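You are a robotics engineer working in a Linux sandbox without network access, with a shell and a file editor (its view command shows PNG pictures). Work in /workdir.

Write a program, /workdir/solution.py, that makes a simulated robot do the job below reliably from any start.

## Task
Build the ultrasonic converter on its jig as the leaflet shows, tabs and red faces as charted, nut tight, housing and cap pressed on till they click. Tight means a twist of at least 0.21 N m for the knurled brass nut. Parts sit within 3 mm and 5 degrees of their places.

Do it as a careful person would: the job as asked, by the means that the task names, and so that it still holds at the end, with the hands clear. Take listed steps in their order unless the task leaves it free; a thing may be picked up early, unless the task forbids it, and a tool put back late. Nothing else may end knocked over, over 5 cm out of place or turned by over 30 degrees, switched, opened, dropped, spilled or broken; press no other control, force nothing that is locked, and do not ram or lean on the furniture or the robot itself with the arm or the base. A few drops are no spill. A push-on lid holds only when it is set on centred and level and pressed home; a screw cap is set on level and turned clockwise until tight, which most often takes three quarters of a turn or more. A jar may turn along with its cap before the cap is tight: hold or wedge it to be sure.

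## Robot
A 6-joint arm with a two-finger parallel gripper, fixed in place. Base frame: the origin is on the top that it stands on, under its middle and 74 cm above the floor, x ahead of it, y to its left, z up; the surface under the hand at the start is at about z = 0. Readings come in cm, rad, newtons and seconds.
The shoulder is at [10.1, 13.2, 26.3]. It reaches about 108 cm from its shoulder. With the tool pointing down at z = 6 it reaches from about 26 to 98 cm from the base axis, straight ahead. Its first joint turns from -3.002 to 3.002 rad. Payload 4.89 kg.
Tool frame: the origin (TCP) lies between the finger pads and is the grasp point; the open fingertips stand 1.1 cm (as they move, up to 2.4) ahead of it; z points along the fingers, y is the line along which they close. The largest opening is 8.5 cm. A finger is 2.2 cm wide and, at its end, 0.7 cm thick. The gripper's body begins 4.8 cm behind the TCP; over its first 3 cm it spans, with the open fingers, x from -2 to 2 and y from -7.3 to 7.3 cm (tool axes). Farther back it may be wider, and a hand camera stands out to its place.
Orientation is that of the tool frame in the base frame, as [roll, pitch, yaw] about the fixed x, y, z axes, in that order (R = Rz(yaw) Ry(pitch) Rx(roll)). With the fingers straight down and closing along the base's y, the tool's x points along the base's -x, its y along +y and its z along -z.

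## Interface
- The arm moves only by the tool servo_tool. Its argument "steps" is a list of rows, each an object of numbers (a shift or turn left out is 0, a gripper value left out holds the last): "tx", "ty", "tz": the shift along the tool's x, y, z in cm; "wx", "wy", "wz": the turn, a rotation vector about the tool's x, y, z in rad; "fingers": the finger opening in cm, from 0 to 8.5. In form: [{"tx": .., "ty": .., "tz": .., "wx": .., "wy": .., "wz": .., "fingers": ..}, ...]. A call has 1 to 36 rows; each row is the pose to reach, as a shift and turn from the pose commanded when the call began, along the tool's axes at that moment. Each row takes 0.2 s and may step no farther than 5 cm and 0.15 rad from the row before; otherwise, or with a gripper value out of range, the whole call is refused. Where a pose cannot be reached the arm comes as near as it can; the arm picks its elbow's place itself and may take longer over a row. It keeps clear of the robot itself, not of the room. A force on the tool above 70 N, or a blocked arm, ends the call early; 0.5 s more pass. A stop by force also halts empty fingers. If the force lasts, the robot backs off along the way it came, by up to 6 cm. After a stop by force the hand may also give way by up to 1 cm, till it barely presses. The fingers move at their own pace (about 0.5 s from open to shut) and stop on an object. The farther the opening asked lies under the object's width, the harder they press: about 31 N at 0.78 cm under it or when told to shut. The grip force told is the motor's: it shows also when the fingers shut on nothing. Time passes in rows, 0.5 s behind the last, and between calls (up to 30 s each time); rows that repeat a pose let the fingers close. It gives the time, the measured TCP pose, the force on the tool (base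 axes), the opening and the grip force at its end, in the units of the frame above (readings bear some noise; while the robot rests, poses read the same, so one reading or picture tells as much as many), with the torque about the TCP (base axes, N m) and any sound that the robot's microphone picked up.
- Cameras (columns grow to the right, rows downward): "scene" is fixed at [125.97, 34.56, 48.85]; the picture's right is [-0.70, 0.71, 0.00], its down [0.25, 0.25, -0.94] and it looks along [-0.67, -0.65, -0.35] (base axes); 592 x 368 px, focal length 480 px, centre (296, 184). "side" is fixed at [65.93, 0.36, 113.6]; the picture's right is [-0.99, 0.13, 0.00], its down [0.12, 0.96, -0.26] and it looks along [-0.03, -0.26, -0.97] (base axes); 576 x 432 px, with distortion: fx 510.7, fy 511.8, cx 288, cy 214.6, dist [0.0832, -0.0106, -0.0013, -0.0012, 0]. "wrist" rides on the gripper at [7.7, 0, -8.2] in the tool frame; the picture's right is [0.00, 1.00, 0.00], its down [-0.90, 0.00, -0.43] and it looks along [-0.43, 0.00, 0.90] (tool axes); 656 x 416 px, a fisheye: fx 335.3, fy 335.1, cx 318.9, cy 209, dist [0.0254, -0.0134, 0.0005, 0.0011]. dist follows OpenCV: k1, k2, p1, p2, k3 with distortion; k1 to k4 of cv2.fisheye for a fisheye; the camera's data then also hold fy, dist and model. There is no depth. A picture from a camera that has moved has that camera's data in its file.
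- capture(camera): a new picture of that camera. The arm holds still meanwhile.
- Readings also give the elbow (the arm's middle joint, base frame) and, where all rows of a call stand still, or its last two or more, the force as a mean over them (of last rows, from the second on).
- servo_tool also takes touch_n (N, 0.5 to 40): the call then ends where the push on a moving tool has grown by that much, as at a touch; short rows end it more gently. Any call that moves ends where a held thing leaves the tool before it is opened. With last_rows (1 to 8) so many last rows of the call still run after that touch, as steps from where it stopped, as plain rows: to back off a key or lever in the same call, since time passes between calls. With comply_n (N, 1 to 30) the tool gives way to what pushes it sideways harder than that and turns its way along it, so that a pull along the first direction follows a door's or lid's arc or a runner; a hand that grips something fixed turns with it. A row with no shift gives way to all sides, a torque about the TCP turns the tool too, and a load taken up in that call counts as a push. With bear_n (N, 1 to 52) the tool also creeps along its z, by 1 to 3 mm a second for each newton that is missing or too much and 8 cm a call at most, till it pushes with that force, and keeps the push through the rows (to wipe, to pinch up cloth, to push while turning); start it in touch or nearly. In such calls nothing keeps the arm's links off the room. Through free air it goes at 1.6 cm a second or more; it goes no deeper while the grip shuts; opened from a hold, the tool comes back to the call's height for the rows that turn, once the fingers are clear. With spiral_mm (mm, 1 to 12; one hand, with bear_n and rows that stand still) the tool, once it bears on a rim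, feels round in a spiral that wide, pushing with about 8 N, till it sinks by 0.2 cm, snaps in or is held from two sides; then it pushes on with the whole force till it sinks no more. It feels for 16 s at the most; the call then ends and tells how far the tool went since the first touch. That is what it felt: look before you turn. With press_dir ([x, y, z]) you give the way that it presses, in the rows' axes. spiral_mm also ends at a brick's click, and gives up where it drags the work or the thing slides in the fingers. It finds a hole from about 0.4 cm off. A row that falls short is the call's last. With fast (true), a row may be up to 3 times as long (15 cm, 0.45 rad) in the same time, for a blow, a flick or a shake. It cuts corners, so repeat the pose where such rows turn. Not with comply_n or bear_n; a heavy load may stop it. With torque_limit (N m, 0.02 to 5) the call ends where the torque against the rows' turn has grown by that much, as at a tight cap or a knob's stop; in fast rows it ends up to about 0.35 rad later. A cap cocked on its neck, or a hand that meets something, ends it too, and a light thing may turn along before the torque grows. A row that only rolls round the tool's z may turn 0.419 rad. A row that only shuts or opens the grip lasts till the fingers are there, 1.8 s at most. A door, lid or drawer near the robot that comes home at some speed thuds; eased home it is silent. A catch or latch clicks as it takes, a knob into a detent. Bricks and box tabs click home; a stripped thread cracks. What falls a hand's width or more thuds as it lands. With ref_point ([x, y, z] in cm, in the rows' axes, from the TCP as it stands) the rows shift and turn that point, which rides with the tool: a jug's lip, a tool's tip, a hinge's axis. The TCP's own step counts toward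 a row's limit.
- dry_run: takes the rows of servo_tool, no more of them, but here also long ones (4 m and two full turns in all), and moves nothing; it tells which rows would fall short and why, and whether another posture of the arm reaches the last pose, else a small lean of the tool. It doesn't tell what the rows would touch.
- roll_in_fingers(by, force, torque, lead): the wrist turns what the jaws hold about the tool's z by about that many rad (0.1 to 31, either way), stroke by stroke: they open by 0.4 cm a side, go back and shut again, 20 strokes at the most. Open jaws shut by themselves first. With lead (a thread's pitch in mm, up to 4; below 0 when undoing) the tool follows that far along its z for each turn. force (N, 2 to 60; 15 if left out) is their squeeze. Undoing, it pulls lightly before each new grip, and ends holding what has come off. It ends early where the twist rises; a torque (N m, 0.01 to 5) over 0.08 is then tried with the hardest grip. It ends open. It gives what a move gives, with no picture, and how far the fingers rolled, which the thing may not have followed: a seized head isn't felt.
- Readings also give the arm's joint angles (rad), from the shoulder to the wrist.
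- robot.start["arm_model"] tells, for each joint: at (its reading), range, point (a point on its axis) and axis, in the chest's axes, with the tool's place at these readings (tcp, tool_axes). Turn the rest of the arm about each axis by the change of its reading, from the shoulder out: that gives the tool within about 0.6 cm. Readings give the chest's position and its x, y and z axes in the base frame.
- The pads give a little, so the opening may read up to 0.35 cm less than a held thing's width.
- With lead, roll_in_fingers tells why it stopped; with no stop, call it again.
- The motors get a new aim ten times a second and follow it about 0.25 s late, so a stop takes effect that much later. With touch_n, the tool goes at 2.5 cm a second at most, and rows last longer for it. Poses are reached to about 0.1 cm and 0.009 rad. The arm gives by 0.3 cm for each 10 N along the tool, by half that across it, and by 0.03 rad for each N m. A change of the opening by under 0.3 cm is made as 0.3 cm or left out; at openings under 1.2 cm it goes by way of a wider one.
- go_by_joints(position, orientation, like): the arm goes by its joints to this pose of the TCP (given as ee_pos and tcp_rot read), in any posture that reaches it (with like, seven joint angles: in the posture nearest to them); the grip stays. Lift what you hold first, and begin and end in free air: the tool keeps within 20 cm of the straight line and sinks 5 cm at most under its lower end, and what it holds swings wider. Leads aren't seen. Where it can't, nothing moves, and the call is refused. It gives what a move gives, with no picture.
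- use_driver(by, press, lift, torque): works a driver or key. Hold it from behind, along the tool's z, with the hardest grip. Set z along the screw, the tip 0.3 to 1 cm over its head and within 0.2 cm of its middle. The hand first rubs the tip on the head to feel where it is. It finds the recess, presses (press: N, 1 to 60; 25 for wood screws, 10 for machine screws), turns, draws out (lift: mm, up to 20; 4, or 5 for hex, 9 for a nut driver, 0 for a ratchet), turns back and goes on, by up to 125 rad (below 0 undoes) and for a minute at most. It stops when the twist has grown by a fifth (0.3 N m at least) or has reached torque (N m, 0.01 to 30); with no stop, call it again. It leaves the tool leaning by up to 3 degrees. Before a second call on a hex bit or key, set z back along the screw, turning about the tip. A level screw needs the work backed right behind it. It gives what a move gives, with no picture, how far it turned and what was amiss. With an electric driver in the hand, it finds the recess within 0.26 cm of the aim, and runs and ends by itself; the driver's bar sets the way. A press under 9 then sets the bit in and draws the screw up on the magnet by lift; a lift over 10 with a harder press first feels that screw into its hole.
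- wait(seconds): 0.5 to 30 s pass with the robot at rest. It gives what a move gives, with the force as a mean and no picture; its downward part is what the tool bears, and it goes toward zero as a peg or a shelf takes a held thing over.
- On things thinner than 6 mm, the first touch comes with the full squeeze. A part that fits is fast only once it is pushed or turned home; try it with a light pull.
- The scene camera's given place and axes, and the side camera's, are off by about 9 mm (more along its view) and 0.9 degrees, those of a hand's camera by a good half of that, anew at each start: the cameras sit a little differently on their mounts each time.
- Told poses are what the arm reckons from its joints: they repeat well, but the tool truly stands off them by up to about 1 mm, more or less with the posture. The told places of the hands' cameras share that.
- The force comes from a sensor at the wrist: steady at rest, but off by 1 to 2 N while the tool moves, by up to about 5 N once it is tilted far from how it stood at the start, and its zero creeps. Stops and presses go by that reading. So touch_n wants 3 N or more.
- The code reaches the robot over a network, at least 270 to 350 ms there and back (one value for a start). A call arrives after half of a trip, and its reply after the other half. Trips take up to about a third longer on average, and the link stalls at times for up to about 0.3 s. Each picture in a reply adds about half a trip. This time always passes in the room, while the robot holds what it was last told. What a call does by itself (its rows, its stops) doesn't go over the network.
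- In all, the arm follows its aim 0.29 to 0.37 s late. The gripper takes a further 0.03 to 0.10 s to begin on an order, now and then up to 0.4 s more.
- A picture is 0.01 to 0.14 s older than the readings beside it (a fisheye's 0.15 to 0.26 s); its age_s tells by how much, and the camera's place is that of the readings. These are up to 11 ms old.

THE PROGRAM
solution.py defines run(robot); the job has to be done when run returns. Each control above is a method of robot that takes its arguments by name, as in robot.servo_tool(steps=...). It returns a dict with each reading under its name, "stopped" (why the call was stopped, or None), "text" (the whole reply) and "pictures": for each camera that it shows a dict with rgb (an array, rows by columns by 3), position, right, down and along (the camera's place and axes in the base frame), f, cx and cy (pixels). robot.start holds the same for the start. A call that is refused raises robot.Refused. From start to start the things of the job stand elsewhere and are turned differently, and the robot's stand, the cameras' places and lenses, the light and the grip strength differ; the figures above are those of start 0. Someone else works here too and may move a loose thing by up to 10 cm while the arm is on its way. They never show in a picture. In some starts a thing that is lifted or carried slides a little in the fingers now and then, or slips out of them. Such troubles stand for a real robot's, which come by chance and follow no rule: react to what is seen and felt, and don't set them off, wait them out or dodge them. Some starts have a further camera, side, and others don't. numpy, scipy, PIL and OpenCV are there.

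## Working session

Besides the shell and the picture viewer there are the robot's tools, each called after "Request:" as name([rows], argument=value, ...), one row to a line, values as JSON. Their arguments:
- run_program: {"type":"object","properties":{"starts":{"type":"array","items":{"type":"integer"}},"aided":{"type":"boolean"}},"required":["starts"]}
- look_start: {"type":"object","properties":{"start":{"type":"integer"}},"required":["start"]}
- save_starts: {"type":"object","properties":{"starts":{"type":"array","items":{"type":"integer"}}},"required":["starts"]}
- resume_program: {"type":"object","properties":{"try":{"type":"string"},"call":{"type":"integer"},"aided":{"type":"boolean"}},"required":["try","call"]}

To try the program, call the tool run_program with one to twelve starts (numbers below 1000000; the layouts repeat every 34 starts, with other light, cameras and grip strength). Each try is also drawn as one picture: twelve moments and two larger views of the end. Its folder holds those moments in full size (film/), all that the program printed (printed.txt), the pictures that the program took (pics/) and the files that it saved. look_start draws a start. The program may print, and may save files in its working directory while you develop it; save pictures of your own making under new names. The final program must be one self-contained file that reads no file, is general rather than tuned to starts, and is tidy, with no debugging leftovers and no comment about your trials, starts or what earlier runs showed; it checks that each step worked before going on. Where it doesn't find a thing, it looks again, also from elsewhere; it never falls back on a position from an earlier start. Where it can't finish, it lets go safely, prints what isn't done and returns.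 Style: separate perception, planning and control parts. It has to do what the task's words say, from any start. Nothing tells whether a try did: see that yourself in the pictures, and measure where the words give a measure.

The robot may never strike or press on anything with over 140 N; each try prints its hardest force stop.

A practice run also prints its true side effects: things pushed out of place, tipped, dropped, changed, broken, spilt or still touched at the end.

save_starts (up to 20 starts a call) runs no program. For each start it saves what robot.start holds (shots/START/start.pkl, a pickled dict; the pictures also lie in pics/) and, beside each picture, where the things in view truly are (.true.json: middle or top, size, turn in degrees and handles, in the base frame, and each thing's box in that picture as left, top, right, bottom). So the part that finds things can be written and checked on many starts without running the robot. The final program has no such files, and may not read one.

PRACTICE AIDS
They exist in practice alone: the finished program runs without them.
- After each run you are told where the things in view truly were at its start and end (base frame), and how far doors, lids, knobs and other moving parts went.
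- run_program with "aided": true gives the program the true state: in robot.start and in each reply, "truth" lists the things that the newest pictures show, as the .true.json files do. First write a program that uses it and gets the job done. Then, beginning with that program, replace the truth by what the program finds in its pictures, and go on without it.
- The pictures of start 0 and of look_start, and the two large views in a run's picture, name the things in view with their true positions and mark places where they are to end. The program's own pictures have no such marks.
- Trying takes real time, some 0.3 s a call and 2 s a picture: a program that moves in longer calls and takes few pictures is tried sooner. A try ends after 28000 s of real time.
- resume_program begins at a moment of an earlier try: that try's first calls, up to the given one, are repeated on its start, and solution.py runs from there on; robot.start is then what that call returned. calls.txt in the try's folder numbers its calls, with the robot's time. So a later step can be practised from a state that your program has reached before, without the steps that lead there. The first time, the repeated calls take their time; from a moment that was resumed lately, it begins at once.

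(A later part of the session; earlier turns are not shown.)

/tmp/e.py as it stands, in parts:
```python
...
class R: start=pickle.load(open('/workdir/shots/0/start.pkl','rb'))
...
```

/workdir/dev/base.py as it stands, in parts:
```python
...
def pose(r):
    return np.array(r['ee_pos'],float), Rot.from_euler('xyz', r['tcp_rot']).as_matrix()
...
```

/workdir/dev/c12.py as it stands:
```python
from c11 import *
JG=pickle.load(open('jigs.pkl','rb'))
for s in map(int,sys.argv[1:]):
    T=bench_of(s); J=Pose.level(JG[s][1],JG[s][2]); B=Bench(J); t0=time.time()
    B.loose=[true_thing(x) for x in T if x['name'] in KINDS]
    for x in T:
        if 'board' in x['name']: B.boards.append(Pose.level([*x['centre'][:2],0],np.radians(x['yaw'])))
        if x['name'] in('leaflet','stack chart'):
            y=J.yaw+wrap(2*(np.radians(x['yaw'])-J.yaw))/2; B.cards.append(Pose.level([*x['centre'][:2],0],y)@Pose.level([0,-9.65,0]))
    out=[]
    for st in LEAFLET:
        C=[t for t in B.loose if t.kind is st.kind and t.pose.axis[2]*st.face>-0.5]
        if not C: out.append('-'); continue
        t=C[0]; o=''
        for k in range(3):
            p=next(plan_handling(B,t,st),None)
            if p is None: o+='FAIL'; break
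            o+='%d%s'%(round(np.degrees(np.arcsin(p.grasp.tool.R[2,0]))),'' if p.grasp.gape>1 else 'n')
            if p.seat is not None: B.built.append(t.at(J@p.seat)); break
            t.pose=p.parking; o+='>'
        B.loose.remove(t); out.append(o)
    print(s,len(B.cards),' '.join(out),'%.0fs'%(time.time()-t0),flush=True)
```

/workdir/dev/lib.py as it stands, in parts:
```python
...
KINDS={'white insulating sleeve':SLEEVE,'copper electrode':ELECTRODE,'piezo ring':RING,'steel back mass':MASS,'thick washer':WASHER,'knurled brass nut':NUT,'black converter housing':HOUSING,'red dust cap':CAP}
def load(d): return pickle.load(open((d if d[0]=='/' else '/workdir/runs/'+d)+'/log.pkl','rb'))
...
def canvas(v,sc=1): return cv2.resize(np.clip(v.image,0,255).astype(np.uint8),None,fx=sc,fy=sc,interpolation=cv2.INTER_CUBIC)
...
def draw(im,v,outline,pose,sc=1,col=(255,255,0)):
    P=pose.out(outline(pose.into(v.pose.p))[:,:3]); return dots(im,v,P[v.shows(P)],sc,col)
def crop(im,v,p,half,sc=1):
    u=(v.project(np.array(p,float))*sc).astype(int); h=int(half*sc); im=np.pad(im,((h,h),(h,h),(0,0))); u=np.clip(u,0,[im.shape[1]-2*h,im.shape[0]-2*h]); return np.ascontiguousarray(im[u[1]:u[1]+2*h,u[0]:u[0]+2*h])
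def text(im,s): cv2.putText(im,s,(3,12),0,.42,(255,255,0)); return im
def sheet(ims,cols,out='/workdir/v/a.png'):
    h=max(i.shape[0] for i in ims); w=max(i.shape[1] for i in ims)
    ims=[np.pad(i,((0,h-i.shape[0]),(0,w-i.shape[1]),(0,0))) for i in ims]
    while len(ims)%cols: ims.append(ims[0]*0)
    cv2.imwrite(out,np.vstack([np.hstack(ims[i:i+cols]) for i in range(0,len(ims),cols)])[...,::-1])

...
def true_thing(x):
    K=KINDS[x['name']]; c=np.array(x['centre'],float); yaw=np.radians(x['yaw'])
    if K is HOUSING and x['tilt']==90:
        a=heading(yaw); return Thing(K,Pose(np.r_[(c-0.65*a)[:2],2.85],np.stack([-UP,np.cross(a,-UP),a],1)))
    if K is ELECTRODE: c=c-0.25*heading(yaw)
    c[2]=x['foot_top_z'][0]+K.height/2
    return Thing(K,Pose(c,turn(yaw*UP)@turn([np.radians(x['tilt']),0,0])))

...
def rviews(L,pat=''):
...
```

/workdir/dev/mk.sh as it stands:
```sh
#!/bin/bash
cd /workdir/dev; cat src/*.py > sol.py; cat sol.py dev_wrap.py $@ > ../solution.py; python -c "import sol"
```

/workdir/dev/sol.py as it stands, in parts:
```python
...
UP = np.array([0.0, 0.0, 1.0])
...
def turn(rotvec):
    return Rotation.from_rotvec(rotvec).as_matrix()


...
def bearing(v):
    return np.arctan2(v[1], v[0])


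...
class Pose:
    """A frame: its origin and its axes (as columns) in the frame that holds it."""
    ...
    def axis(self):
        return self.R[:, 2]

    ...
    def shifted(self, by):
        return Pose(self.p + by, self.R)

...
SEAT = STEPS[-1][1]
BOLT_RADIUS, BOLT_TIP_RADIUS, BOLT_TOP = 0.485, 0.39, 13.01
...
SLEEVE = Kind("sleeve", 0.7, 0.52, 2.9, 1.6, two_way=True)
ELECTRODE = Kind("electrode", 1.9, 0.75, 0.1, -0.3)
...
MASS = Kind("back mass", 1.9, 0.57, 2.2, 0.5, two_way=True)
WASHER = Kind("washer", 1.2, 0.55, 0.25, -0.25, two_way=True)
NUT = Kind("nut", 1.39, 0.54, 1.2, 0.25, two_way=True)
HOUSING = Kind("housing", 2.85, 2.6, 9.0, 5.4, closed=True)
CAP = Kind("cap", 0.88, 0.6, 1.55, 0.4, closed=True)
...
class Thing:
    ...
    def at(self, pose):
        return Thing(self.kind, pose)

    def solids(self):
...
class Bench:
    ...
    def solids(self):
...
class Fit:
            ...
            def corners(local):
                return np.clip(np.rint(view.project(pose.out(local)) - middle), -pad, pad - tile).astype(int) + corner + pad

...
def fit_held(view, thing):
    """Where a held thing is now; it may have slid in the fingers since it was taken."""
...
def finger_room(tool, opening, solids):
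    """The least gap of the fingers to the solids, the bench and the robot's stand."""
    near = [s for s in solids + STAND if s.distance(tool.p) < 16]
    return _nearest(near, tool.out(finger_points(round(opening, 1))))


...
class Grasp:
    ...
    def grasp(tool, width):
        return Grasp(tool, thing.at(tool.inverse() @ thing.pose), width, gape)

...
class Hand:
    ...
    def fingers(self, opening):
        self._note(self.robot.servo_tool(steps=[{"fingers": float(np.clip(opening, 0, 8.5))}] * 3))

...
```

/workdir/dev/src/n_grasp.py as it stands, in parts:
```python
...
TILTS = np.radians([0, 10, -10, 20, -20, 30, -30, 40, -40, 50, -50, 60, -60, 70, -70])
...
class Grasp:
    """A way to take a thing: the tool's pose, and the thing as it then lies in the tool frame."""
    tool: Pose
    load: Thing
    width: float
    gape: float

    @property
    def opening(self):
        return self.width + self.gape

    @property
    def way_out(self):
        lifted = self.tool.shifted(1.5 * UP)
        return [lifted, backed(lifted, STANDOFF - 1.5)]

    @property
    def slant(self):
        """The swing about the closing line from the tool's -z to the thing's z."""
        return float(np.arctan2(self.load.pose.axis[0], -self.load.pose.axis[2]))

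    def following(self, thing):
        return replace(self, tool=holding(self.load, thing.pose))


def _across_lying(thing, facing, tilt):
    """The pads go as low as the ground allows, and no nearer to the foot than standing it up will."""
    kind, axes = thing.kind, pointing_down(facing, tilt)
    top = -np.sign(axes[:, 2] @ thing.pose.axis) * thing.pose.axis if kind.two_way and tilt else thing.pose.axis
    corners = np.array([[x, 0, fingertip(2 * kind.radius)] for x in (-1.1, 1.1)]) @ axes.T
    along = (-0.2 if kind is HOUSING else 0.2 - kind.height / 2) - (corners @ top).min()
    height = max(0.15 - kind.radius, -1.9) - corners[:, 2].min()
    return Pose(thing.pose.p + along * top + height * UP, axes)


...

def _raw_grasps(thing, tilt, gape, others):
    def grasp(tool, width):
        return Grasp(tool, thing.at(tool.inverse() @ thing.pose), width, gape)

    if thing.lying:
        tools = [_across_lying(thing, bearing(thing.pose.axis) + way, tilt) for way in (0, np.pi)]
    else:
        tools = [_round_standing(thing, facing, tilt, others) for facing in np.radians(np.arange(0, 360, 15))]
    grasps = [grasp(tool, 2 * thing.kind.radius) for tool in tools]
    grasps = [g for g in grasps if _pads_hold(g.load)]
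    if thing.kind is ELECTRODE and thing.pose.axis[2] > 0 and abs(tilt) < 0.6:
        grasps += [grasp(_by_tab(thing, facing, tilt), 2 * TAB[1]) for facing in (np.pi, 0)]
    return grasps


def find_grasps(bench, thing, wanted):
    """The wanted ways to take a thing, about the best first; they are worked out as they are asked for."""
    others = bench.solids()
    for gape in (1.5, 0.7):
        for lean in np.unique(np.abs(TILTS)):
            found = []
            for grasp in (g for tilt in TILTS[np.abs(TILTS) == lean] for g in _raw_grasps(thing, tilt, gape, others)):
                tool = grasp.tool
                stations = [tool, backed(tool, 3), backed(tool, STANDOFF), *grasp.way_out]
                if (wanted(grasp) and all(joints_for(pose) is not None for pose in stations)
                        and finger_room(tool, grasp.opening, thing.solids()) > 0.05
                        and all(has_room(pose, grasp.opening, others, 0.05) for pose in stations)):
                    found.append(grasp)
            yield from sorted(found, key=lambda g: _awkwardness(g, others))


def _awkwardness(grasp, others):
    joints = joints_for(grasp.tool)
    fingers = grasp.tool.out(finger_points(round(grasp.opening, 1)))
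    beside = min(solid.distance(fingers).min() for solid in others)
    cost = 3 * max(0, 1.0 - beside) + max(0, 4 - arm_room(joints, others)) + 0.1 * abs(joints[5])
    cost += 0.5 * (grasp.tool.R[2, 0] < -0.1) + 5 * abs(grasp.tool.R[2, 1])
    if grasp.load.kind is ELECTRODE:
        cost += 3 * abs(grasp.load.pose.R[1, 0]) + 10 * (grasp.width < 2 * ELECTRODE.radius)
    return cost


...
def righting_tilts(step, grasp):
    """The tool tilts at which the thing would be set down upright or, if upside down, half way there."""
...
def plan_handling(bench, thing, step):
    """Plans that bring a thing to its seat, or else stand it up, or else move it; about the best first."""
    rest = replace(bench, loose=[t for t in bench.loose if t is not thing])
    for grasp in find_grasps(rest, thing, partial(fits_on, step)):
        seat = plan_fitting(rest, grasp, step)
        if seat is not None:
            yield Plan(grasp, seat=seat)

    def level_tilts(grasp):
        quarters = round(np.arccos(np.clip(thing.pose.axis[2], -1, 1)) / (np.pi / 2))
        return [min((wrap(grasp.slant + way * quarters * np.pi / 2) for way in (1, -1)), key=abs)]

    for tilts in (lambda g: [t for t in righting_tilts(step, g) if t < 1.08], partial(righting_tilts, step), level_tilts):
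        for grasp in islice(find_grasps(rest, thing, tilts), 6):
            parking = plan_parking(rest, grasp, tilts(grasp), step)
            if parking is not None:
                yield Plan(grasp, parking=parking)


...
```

View /workdir/v/a.png

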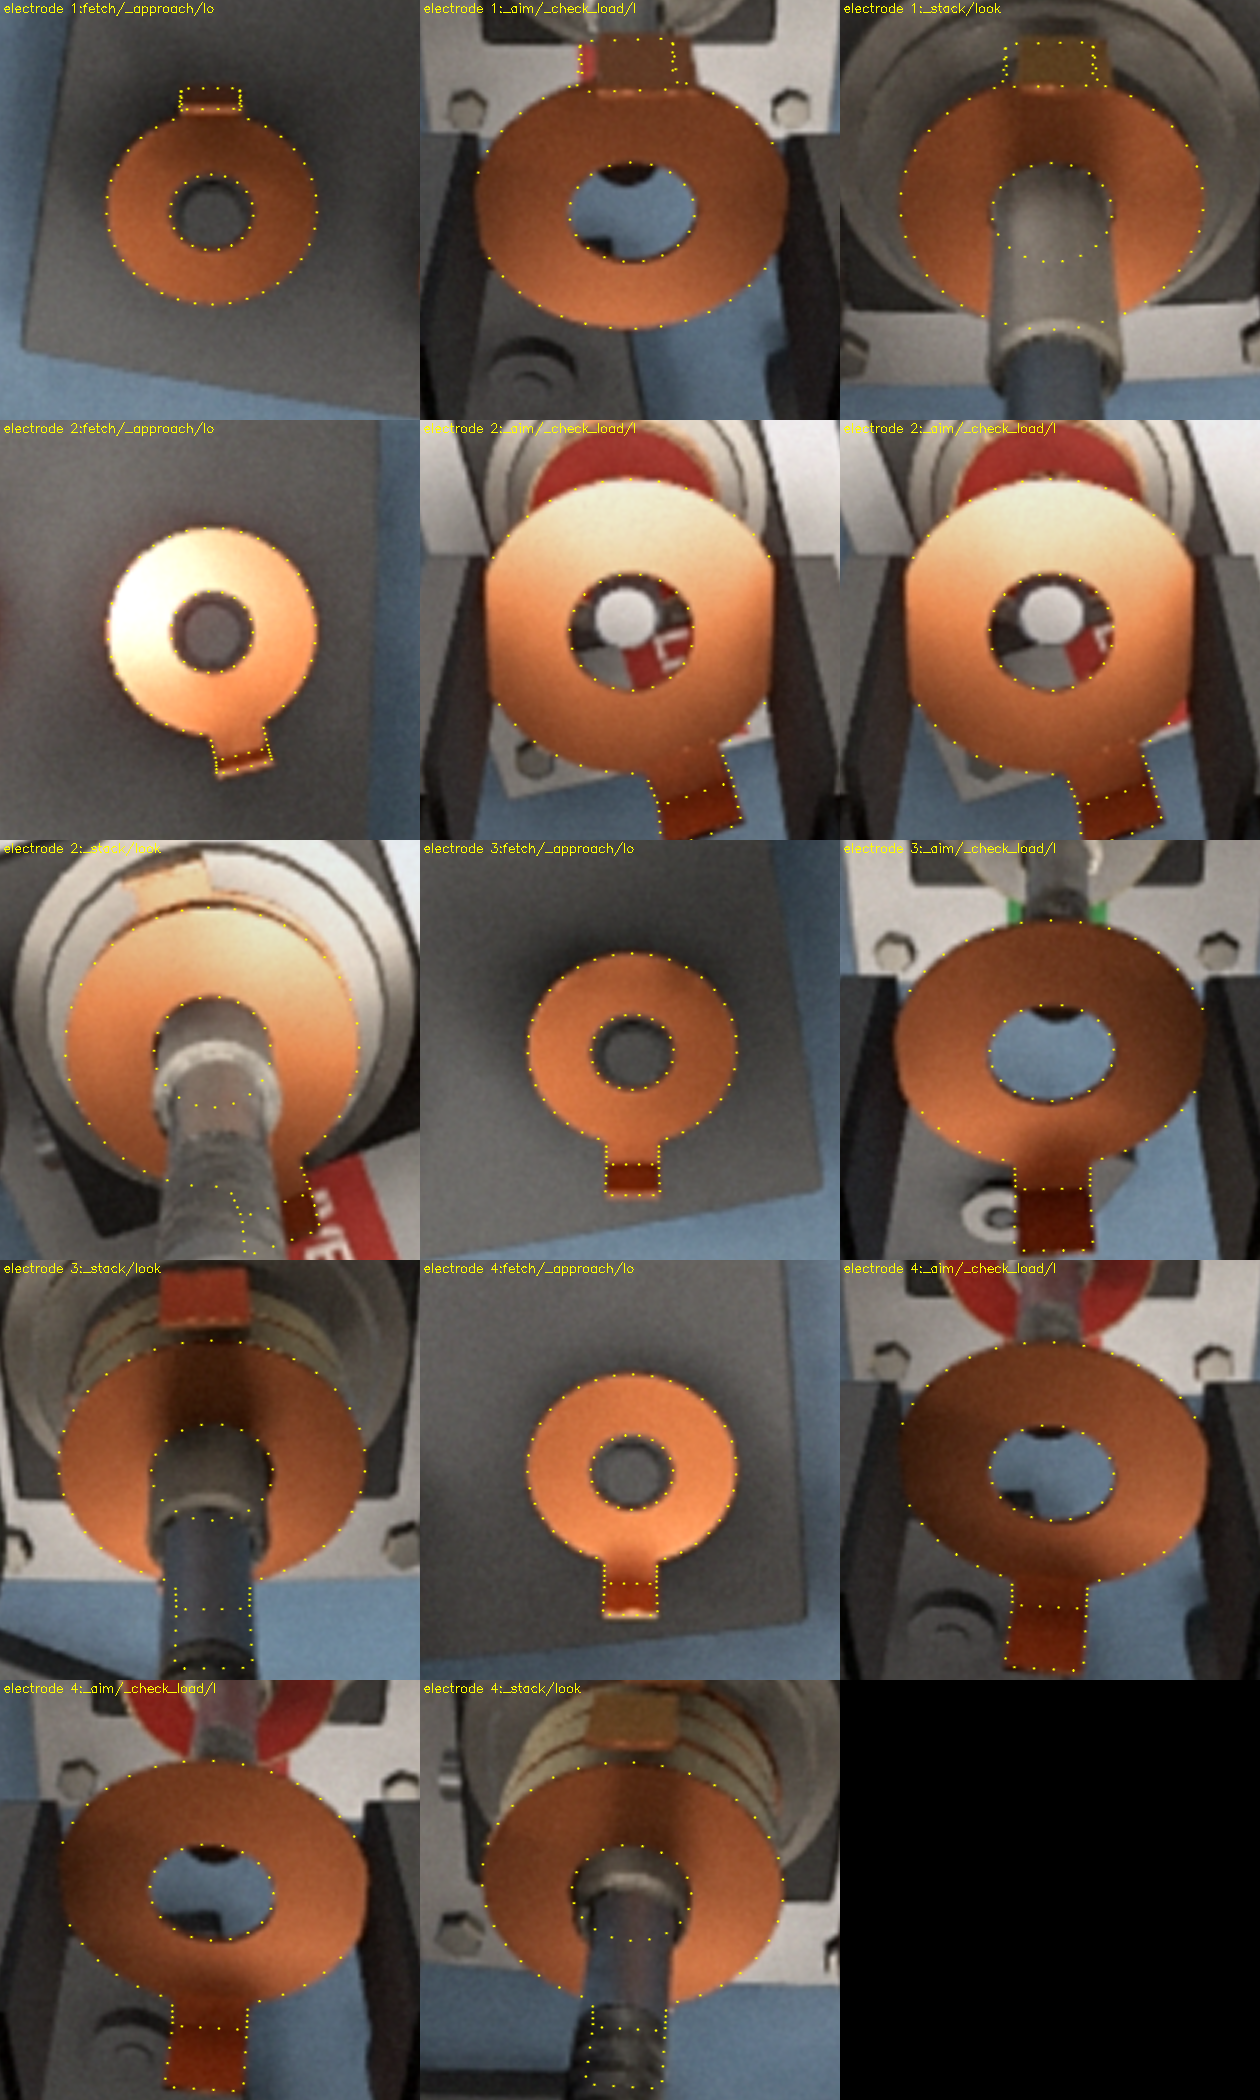

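```bash
cd /workdir/dev; cat > d2.py <<'EOF'
from lib import *
import re
pat=sys.argv[2] if len(sys.argv)>2 else ''
L=load(sys.argv[1]); V=rviews(L,pat+'.*check_load')
ims=[]
for v in V:
    t=v.grasp.load.at(v.hand@v.grasp.load.pose)
    E=[x for x in v.truth if KINDS.get(x['name']) is t.kind]
    x=min(E,key=lambda x:np.linalg.norm(np.array(x['centre'])-t.pose.p)); T=true_thing(x)
    f,k,s=fit_held(v,t); A=v.hand.R
    print(v.index,v.tag[:18].ljust(18),'prior',(t.pose.p-T.pose.p)@A,'kept',(k.pose.p-T.pose.p)@A,'%.2f'%k.support,'slid',(s.pose.p-T.pose.p)@A,'%.2f'%s.support,'SLID' if f is s else '','tilt',x['tilt'],round(np.degrees(t.lean)),round(np.degrees(t.at(f.pose).lean)))
    im=draw(canvas(v,2),v,partial(part_outline,t.kind),f.pose,2); draw(im,v,partial(part_outline,t.kind),t.pose,2,(0,255,255))
    if t.kind in (HOUSING,CAP,NUT,SLEEVE,MASS,WASHER): ims.append(text(crop(im,v,t.pose.p,80,2),v.tag[:30]))
sheet(ims,4)
EOF
python d2.py 015_start0
```

```text
36 sleeve:_aim/_check prior [-0.06 -0.03  0.18] kept [-0.17 -0.07  0.18] 0.66 slid [-0.33 -0.07  0.34] 0.49  tilt 0 0 0
58 electrode 1:_aim/_ prior [-0.11  0.   -0.05] kept [-0.02  0.05 -0.06] 0.73 slid [-0.02  0.05 -0.05] 0.75  tilt 2 0 2
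75 ring 1:_aim/_check prior [-0.05  0.04 -0.02] kept [-0.08 -0.01  0.  ] 0.56 slid [-0.12 -0.01  0.05] 0.56  tilt 0 0 1
93 electrode 2:_aim/_ prior [-0.07  0.05 -0.13] kept [ 0.17  0.04 -0.12] 0.62 slid [ 0.17  0.05 -0.12] 0.81 SLID tilt 2 0 1
95 electrode 2:_aim/_ prior [ 0.12  0.03 -0.1 ] kept [ 0.1   0.07 -0.13] 0.84 slid [ 0.16  0.07 -0.21] 0.88  tilt 3 0 1
113 ring 2:_aim/_check prior [-0.03  0.    0.05] kept [-0.08 -0.04  0.06] 0.60 slid [-0.15 -0.04  0.16] 0.61  tilt 179 0 1
130 electrode 3:_aim/_ prior [-0.1   0.03 -0.  ] kept [-0.17 -0.02 -0.01] 0.77 slid [-0.16 -0.03 -0.02] 0.83  tilt 3 0 1
147 ring 3:_aim/_check prior [-0.05 -0.07 -0.08] kept [-0.09 -0.07 -0.08] 0.55 slid [-0.07 -0.07 -0.11] 0.57  tilt 1 0 1
165 electrode 4:_aim/_ prior [ 0.04  0.07 -0.03] kept [-0.06  0.09 -0.03] 0.69 slid [-0.03  0.1  -0.07] 0.82 SLID tilt 4 0 3
167 electrode 4:_aim/_ prior [-0.03  0.07  0.07] kept [-0.02  0.08  0.05] 0.83 slid [ 0.04  0.09 -0.02] 0.84  tilt 1 0 1
184 ring 4:_aim/_check prior [-0.01 -0.02  0.02] kept [-0.05 -0.08  0.03] 0.51 slid [-0.17 -0.08  0.2 ] 0.60  tilt 179 0 1
213 back mass:_aim/_ch prior [-0.2   0.02  0.44] kept [-0.24 -0.01  0.43] 0.41 slid [-0.06  0.01  0.  ] 0.78 SLID tilt 5 0 4
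215 back mass:_aim/_ch prior [-0.12 -0.05  0.1 ] kept [-0.1  -0.05  0.14] 0.73 slid [-0.12 -0.05  0.18] 0.75  tilt 1 0 1
230 washer:_aim/_check prior [-0.   -0.03  0.03] kept [-0.08 -0.1   0.03] 0.83 slid [-0.04 -0.1  -0.02] 0.84  tilt 1 0 1
245 nut:fetch/_park/_c prior [ 0.08 -0.02 -0.09] kept [-0.   -0.02 -0.07] 0.73 slid [-0.08 -0.01  0.04] 0.79  tilt 1 0 1
259 nut:_aim/_check_lo prior [-0.05  0.01 -0.03] kept [-0.09 -0.05 -0.01] 0.56 slid [-0.18 -0.03  0.13] 0.61  tilt 1 0 1
283 housing:fetch/_par prior [ 0.51  0.69 -3.01] kept [ 0.5   0.67 -2.93] 0.65 slid [ 0.49  0.67 -2.89] 0.66  tilt 90 90 90
304 housing:fetch/_par prior [-0.19  0.01  0.23] kept [-0.22  0.03  0.23] 0.80 slid [-0.23  0.03  0.25] 0.80  tilt 1 0 1
318 housing:_aim/_chec prior [-0.07 -0.03  0.06] kept [-0.02 -0.06  0.07] 0.59 slid [-0.09 -0.06  0.28] 0.62  tilt 0 0 1
333 cap:_aim/_check_lo prior [-0.07 -0.03 -0.02] kept [-0.06 -0.07 -0.01] 0.64 slid [-0.25 -0.06  0.19] 0.82 SLID tilt 0 0 6
335 cap:_aim/_check_lo prior [-0.25 -0.03  0.1 ] kept [-0.27 -0.03  0.12] 0.75 slid [-0.33 -0.03  0.2 ] 0.78  tilt 6 0 0
```

View /workdir/v/a.png

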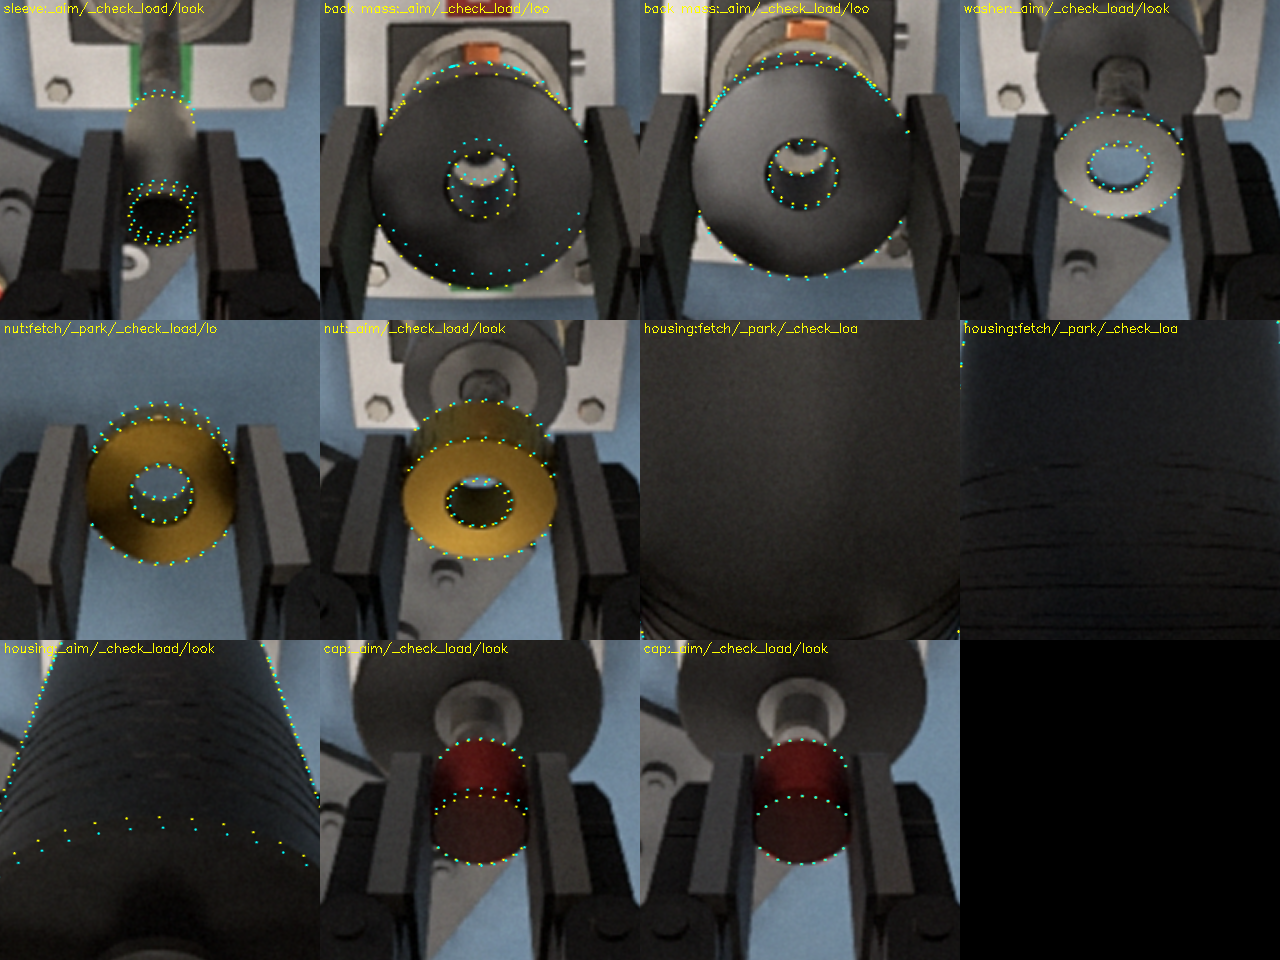

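```bash
cd /workdir/dev; cat > d3.py <<'EOF'
from lib import *
L=load('015_start0')
P=lambda d:Pose(np.array(d['ee_pos'],float),Rotation.from_euler('xyz',d['tcp_rot']).as_matrix())
C=P(L[0][2]); M=C; E=[];D=[]
for i,(n,k,d,t) in enumerate(L[1:],1):
    if 'ee_pos' not in d: continue
    if n=='servo_tool':
        r=k['steps'][-1]; S=Pose(np.array([r.get(a,0) for a in('tx','ty','tz')],float),turn([r.get(a,0) for a in('wx','wy','wz')]))
        C=C@S; G=M@S
    M=P(d)
    if n=='capture': continue
    if d.get('stopped') or n!='servo_tool' or 'bear_n' in k: C=M; print(i,'reset'); continue
    if 46<i<110: print(i,t[-30:].ljust(30),len(k['steps']),'vs cmd',M.p-C.p,Rotation.from_matrix(M.R@C.R.T).as_rotvec()*100,'vs goal',M.p-G.p,Rotation.from_matrix(M.R@G.R.T).as_rotvec()*100)
EOF
python d3.py
```

```text
38 reset
42 reset
48 eve:_rise_clear/shift/straight 7 vs cmd [0.03 0.03 0.05] [ 0.68  0.23 -0.24] vs goal [-0.03  0.    0.02] [-0.1  0.   0. ]
49 trode 1:fetch/_approach/travel 6 vs cmd [0.01 0.13 0.05] [ 0.41 -0.11 -0.68] vs goal [-0.01  0.02 -0.06] [-0.27 -0.33 -0.45]
51 ectrode 1:fetch/_take/straight 3 vs cmd [0.02 0.17 0.08] [ 0.45 -0.12 -0.19] vs goal [0.01 0.02 0.03] [ 0.04 -0.01  0.5 ]
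52 ectrode 1:fetch/_take/straight 10 vs cmd [0.04 0.21 0.03] [ 0.51 -0.12 -0.59] vs goal [ 0.01  0.03 -0.05] [ 0.06 -0.   -0.4 ]
53 lectrode 1:fetch/_take/fingers 3 vs cmd [0.04 0.21 0.03] [ 0.51 -0.12 -0.59] vs goal [0. 0. 0.] [0. 0. 0.]
54 electrode 1:fetch/_take        8 vs cmd [0.01 0.12 0.04] [ 0.57 -0.13 -1.  ] vs goal [-0.01 -0.06  0.01] [ 0.06 -0.   -0.4 ]
55 electrode 1:_aim/travel        23 vs cmd [-0.04  0.02 -0.01] [ 0.6  -0.08 -0.34] vs goal [-0.02  0.07 -0.05] [0.03 0.05 0.66]
56 electrode 1:_aim/travel        7 vs cmd [-0.03  0.01 -0.05] [ 0.84 -0.45 -0.23] vs goal [ 0.01 -0.   -0.04] [ 0.24 -0.37  0.1 ]
57 electrode 1:_aim/straight      2 vs cmd [-0.04 -0.01  0.03] [ 0.36 -0.12 -0.13] vs goal [-0.01 -0.03  0.07] [-0.48  0.33  0.1 ]
59 e 1:_stack/_thread_on/straight 3 vs cmd [-0.03  0.04  0.02] [ 0.36  0.65 -0.4 ] vs goal [ 0.01  0.05 -0.01] [-0.    0.77 -0.27]
60 /_thread_on/feel_down/straight 13 vs cmd [-0.01  0.05  0.04] [ 0.53  0.12 -0.67] vs goal [0.02 0.01 0.01] [ 0.16 -0.53 -0.27]
61 e 1:_stack/_thread_on/straight 8 vs cmd [-0.05  0.07  0.02] [ 0.69 -0.41 -0.93] vs goal [-0.03 -0.   -0.02] [ 0.16 -0.53 -0.27]
62 /_thread_on/feel_down/straight 13 vs cmd [-0.03  0.06  0.04] [ 0.88 -0.04 -0.5 ] vs goal [ 0.01 -0.01  0.01] [0.19 0.37 0.43]
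63 /_thread_on/feel_down/straight 11 vs cmd [-0.01  0.06  0.04] [ 1.07  0.33 -0.07] vs goal [ 0.02 -0.01 -0.  ] [0.19 0.37 0.43]
64 trode 1:_stack/_let_go/fingers 3 vs cmd [-0.    0.05  0.04] [ 0.86  0.23 -0.27] vs goal [ 0.01 -0.01  0.  ] [-0.2  -0.1  -0.21]
66 e 1:_rise_clear/shift/straight 8 vs cmd [-0.03  0.03  0.04] [ 0.86  0.23 -0.27] vs goal [-0.05  0.05  0.  ] [0. 0. 0.]
67 ring 1:fetch/_approach/travel  17 vs cmd [-0.09 -0.02 -0.05] [ 0.63  0.04 -0.42] vs goal [-0.02 -0.04  0.04] [-0.23 -0.2  -0.15]
69 ring 1:fetch/_take/straight    3 vs cmd [-0.03  0.   -0.06] [ 0.31 -0.18 -0.78] vs goal [ 0.06 -0.01 -0.01] [-0.32 -0.22 -0.35]
70 ring 1:fetch/_take/straight    10 vs cmd [-0.07  0.01 -0.06] [ 0.77  0.14 -0.23] vs goal [-0.04  0.   -0.  ] [0.46 0.32 0.55]
71 ring 1:fetch/_take/fingers     3 vs cmd [-0.06  0.01 -0.04] [ 0.77  0.14 -0.23] vs goal [0.01 0.   0.02] [0. 0. 0.]
72 ring 1:fetch/_take             7 vs cmd [-0.06 -0.03 -0.06] [ 1.    0.17 -0.58] vs goal [-0.01  0.01 -0.02] [ 0.23  0.03 -0.35]
73 ring 1:_aim/travel             13 vs cmd [-0.02 -0.    0.06] [ 0.66 -0.21 -0.77] vs goal [-0.03 -0.01 -0.01] [-0.34 -0.38 -0.19]
74 ring 1:_aim/straight           2 vs cmd [-0.02  0.    0.11] [ 0.52 -0.39 -0.06] vs goal [-0.01 -0.    0.04] [-0.14 -0.18  0.71]
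76 g 1:_stack/_thread_on/straight 3 vs cmd [-0.02 -0.01  0.05] [ 0.76  0.34 -0.48] vs goal [-0.   -0.02 -0.06] [ 0.24  0.74 -0.42]
77 /_thread_on/feel_down/straight 12 vs cmd [-0.03 -0.02  0.09] [ 1.01 -0.12  0.01] vs goal [-0.   -0.02  0.04] [ 0.25 -0.46  0.48]
78 g 1:_stack/_thread_on/straight 8 vs cmd [-0.03  0.    0.07] [ 0.54  0.12 -0.42] vs goal [-0.   -0.02 -0.02] [-0.46  0.23 -0.43]
79 /_thread_on/feel_down/straight 13 vs cmd [-0.04  0.03  0.1 ] [ 0.08  0.35 -0.85] vs goal [-0.01  0.02  0.04] [-0.46  0.23 -0.43]
80 /_thread_on/feel_down/straight 13 vs cmd [-0.06  0.07  0.14] [ 0.13  0.08 -0.37] vs goal [-0.01  0.04  0.03] [ 0.04 -0.26  0.48]
81 ring 1:_stack/_let_go/fingers  3 vs cmd [-0.05  0.08  0.01] [ 0.13  0.08 -0.37] vs goal [ 0.01  0.01 -0.13] [0. 0. 0.]
83 g 1:_rise_clear/shift/straight 8 vs cmd [-0.01  0.02  0.05] [ 0.13  0.08 -0.37] vs goal [ 0.04 -0.05  0.04] [0. 0. 0.]
84 trode 2:fetch/_approach/travel 7 vs cmd [0.03 0.15 0.12] [ 0.9  -0.23 -0.31] vs goal [0.01 0.03 0.04] [ 0.77 -0.31  0.06]
86 ectrode 2:fetch/_take/straight 3 vs cmd [-0.05  0.2   0.13] [ 0.57 -0.29 -0.42] vs goal [-0.09  0.01  0.02] [-0.33 -0.06 -0.11]
87 ectrode 2:fetch/_take/straight 10 vs cmd [0.02 0.25 0.11] [ 1.01  0.45 -0.54] vs goal [ 0.06  0.03 -0.01] [ 0.44  0.74 -0.12]
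88 lectrode 2:fetch/_take/fingers 3 vs cmd [0.06 0.24 0.14] [ 1.01  0.45 -0.54] vs goal [ 0.04 -0.01  0.03] [0. 0. 0.]
89 electrode 2:fetch/_take        7 vs cmd [0.06 0.19 0.13] [ 0.95  0.63 -0.56] vs goal [-0.03  0.03 -0.01] [-0.06  0.18 -0.01]
90 electrode 2:_aim/travel        22 vs cmd [-0.    0.04  0.07] [ 0.67 -0.27 -0.66] vs goal [-0.08  0.02  0.12] [-0.29 -0.89 -0.11]
91 electrode 2:_aim/travel        10 vs cmd [-0.07  0.02  0.03] [ 0.66 -0.11 -0.79] vs goal [-0.07  0.02 -0.05] [-0.01  0.16 -0.13]
92 electrode 2:_aim/straight      2 vs cmd [-0.1  -0.01  0.05] [ 0.65  0.05 -0.72] vs goal [-0.03 -0.04  0.02] [-0.01  0.16  0.07]
94 electrode 2:_aim/straight      2 vs cmd [-0.   -0.02  0.01] [ 0.72 -0.09 -0.14] vs goal [ 0.09 -0.01 -0.05] [ 0.08 -0.14  0.58]
96 e 2:_stack/_thread_on/straight 3 vs cmd [0.01 0.03 0.02] [ 0.97  0.17 -0.45] vs goal [0.02 0.05 0.02] [ 0.24  0.26 -0.31]
97 /_thread_on/feel_down/straight 13 vs cmd [-0.07  0.03  0.04] [ 0.7  -0.13 -0.67] vs goal [-0.08 -0.01  0.02] [-0.26 -0.3  -0.21]
98 e 2:_stack/_thread_on/straight 8 vs cmd [-0.05  0.02  0.07] [ 0.35 -0.4  -0.22] vs goal [ 0.02 -0.03  0.03] [-0.35 -0.27  0.45]
99 /_thread_on/feel_down/straight 13 vs cmd [-0.05  0.01  0.01] [ 0.66  0.04 -0.53] vs goal [-0.   -0.01 -0.06] [ 0.31  0.44 -0.31]
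100 /_thread_on/feel_down/straight 6 vs cmd [-0.09  0.04  0.07] [ 0.97  0.48 -0.84] vs goal [-0.03  0.02  0.06] [ 0.31  0.44 -0.31]
101 trode 2:_stack/_let_go/fingers 3 vs cmd [-0.1   0.04  0.07] [ 0.43 -0.17 -0.94] vs goal [-0.01  0.    0.  ] [-0.54 -0.65 -0.1 ]
103 e 2:_rise_clear/shift/straight 7 vs cmd [-0.02  0.02 -0.02] [ 0.43 -0.17 -0.94] vs goal [ 0.09  0.02 -0.09] [0. 0. 0.]
104 ring 2:fetch/_approach/travel  24 vs cmd [-0.03 -0.05 -0.02] [ 0.49 -0.13 -0.6 ] vs goal [ 0.04  0.1  -0.01] [0.06 0.04 0.34]
105 ring 2:fetch/_approach/travel  3 vs cmd [-0.09 -0.08 -0.08] [ 0.62  0.42 -0.4 ] vs goal [-0.07 -0.03 -0.06] [0.13 0.54 0.2 ]
107 ring 2:fetch/_take/straight    3 vs cmd [-0.09 -0.09 -0.03] [ 0.87 -0.26 -0.4 ] vs goal [ 0.02 -0.04  0.05] [ 0.25 -0.68  0.  ]
108 ring 2:fetch/_take/straight    10 vs cmd [-0.05 -0.02 -0.02] [ 0.43 -0.31 -0.39] vs goal [0.03 0.05 0.01] [-0.44 -0.05  0.  ]
109 ring 2:fetch/_take/fingers     3 vs cmd [-0.04 -0.02  0.  ] [ 1.    0.28 -0.4 ] vs goal [0.01 0.   0.02] [ 0.57  0.59 -0.  ]
188 reset
247 reset
264 reset
267 reset
270 reset
273 reset
285 reset
306 reset
321 reset
338 reset
```

```bash
cd /workdir/dev; python - <<'EOF'
import re
def sub(fn,old,new,cnt=1):
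    s=open('src/'+fn).read(); assert old in s,(fn,old); open('src/'+fn,'w').write(s.replace(old,new,cnt))
# --- grasps
sub('n_grasp.py','''    @property
    def way_out(self):
        lifted = self.tool.shifted(1.5 * UP)
''','''    @property
    def way_out(self):
        """Straight up off the peg or the bolt, then back along the fingers."""
        foot = self.load.at(self.tool @ self.load.pose).foot
        lifted = self.tool.shifted((BOLT_TOP + 1 - foot if SEAT - 0.5 < foot < BOLT_TOP else 1.5) * UP)
''')
sub('n_grasp.py','''def _across_lying(thing, facing, tilt):
    """The pads go as low as the ground allows, and no nearer to the foot than standing it up will."""
''','''def _across_lying(thing, facing, tilt, roll):
    """The pads go as low as the ground allows, and no nearer to the foot than standing it up will.

    `roll` swings the hand round the thing's axis."""
''')
sub('n_grasp.py','''    height = max(0.15 - kind.radius, -1.9) - corners[:, 2].min()
    return Pose(thing.pose.p + along * top + height * UP, axes)
''','''    depth = min((kind.radius - 0.15 - (kind.radius + 1.1) * abs(np.sin(roll))) / np.cos(roll), 1.9)
    swing = turn(roll * thing.pose.axis)
    return Pose(thing.pose.p + along * top - (depth + corners[:, 2].min()) * swing @ UP, swing @ axes)
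''')
sub('n_grasp.py','''def _raw_grasps(thing, tilt, gape, others):''','''def _raw_grasps(thing, tilt, rolls, gape, others):''')
sub('n_grasp.py','''        tools = [_across_lying(thing, bearing(thing.pose.axis) + way, tilt) for way in (0, np.pi)]''',
'''        tools = [_across_lying(thing, bearing(thing.pose.axis) + way, tilt, roll) for way in (0, np.pi) for roll in rolls]''')
sub('n_grasp.py','''def find_grasps(bench, thing, wanted):''','''def find_grasps(bench, thing, wanted, rolls=(0.0,)):''')
sub('n_grasp.py','''            for grasp in (g for tilt in TILTS[np.abs(TILTS) == lean] for g in _raw_grasps(thing, tilt, gape, others)):
''','''            tilts = TILTS[np.abs(TILTS) == lean]
            for grasp in (g for tilt in tilts for g in _raw_grasps(thing, tilt, rolls, gape, others)):
''')
sub('n_grasp.py','''                        and finger_room(tool, grasp.opening, thing.solids()) > 0.05
''','''                        and finger_room(tool, grasp.opening, thing.solids()) > 0.05
                        and finger_room(tool, grasp.width, others) > 0.03
''')
sub('n_grasp.py','''        cost += 3 * abs(grasp.load.pose.R[1, 0]) + 10 * (grasp.width < 2 * ELECTRODE.radius)''',
'''        tab = grasp.load.pose.R[:, 0]
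        cost += 3 * abs(tab[1]) + 0.5 * (tab[0] < 0) + 10 * (grasp.width < 2 * ELECTRODE.radius)''')
sub('n_grasp.py','''    for tilts in (lambda g: [t for t in righting_tilts(step, g) if t < 1.08], partial(righting_tilts, step), level_tilts):
        for grasp in islice(find_grasps(rest, thing, tilts), 6):
''','''    stages = [(lambda g: [t for t in righting_tilts(step, g) if t < 1.08], [0.0]),
              (partial(righting_tilts, step), [0.0]), (level_tilts, [0.0])]
    stages += [(level_tilts, [roll, -roll]) for roll in (0.2, 0.35, 0.5) if thing.lying]
    for tilts, rolls in stages:
        for grasp in islice(find_grasps(rest, thing, tilts, rolls), 6):
''')
EOF
./mk.sh; export OMP_NUM_THREADS=1 OPENBLAS_NUM_THREADS=1; python c12.py 24 33 9 & python c12.py 0 23 8; wait
```

```text
24 0 0 0 10 0 10 0 0 0 0 0 0 0 0>-20>0 10>0 5s
0 0 0 0 0 0 0 20 0 0 0 10 0 20>0 50>0 0 6s
23 0 0 0 10 0 0 0 0 0 0 0 0 0 -30>0 0 5s
33 0 0 0 20 0 10 0 0 0 0 0 0 10>0 0>-20>0 20>0 6s
9 1 0 0 10 0 10 0 0 0 0 10 0 0 -30>0 0 5s
8 0 0 0 10 0 0 0 0 0 0 0 0 60>0 -30>0 0 6s
```

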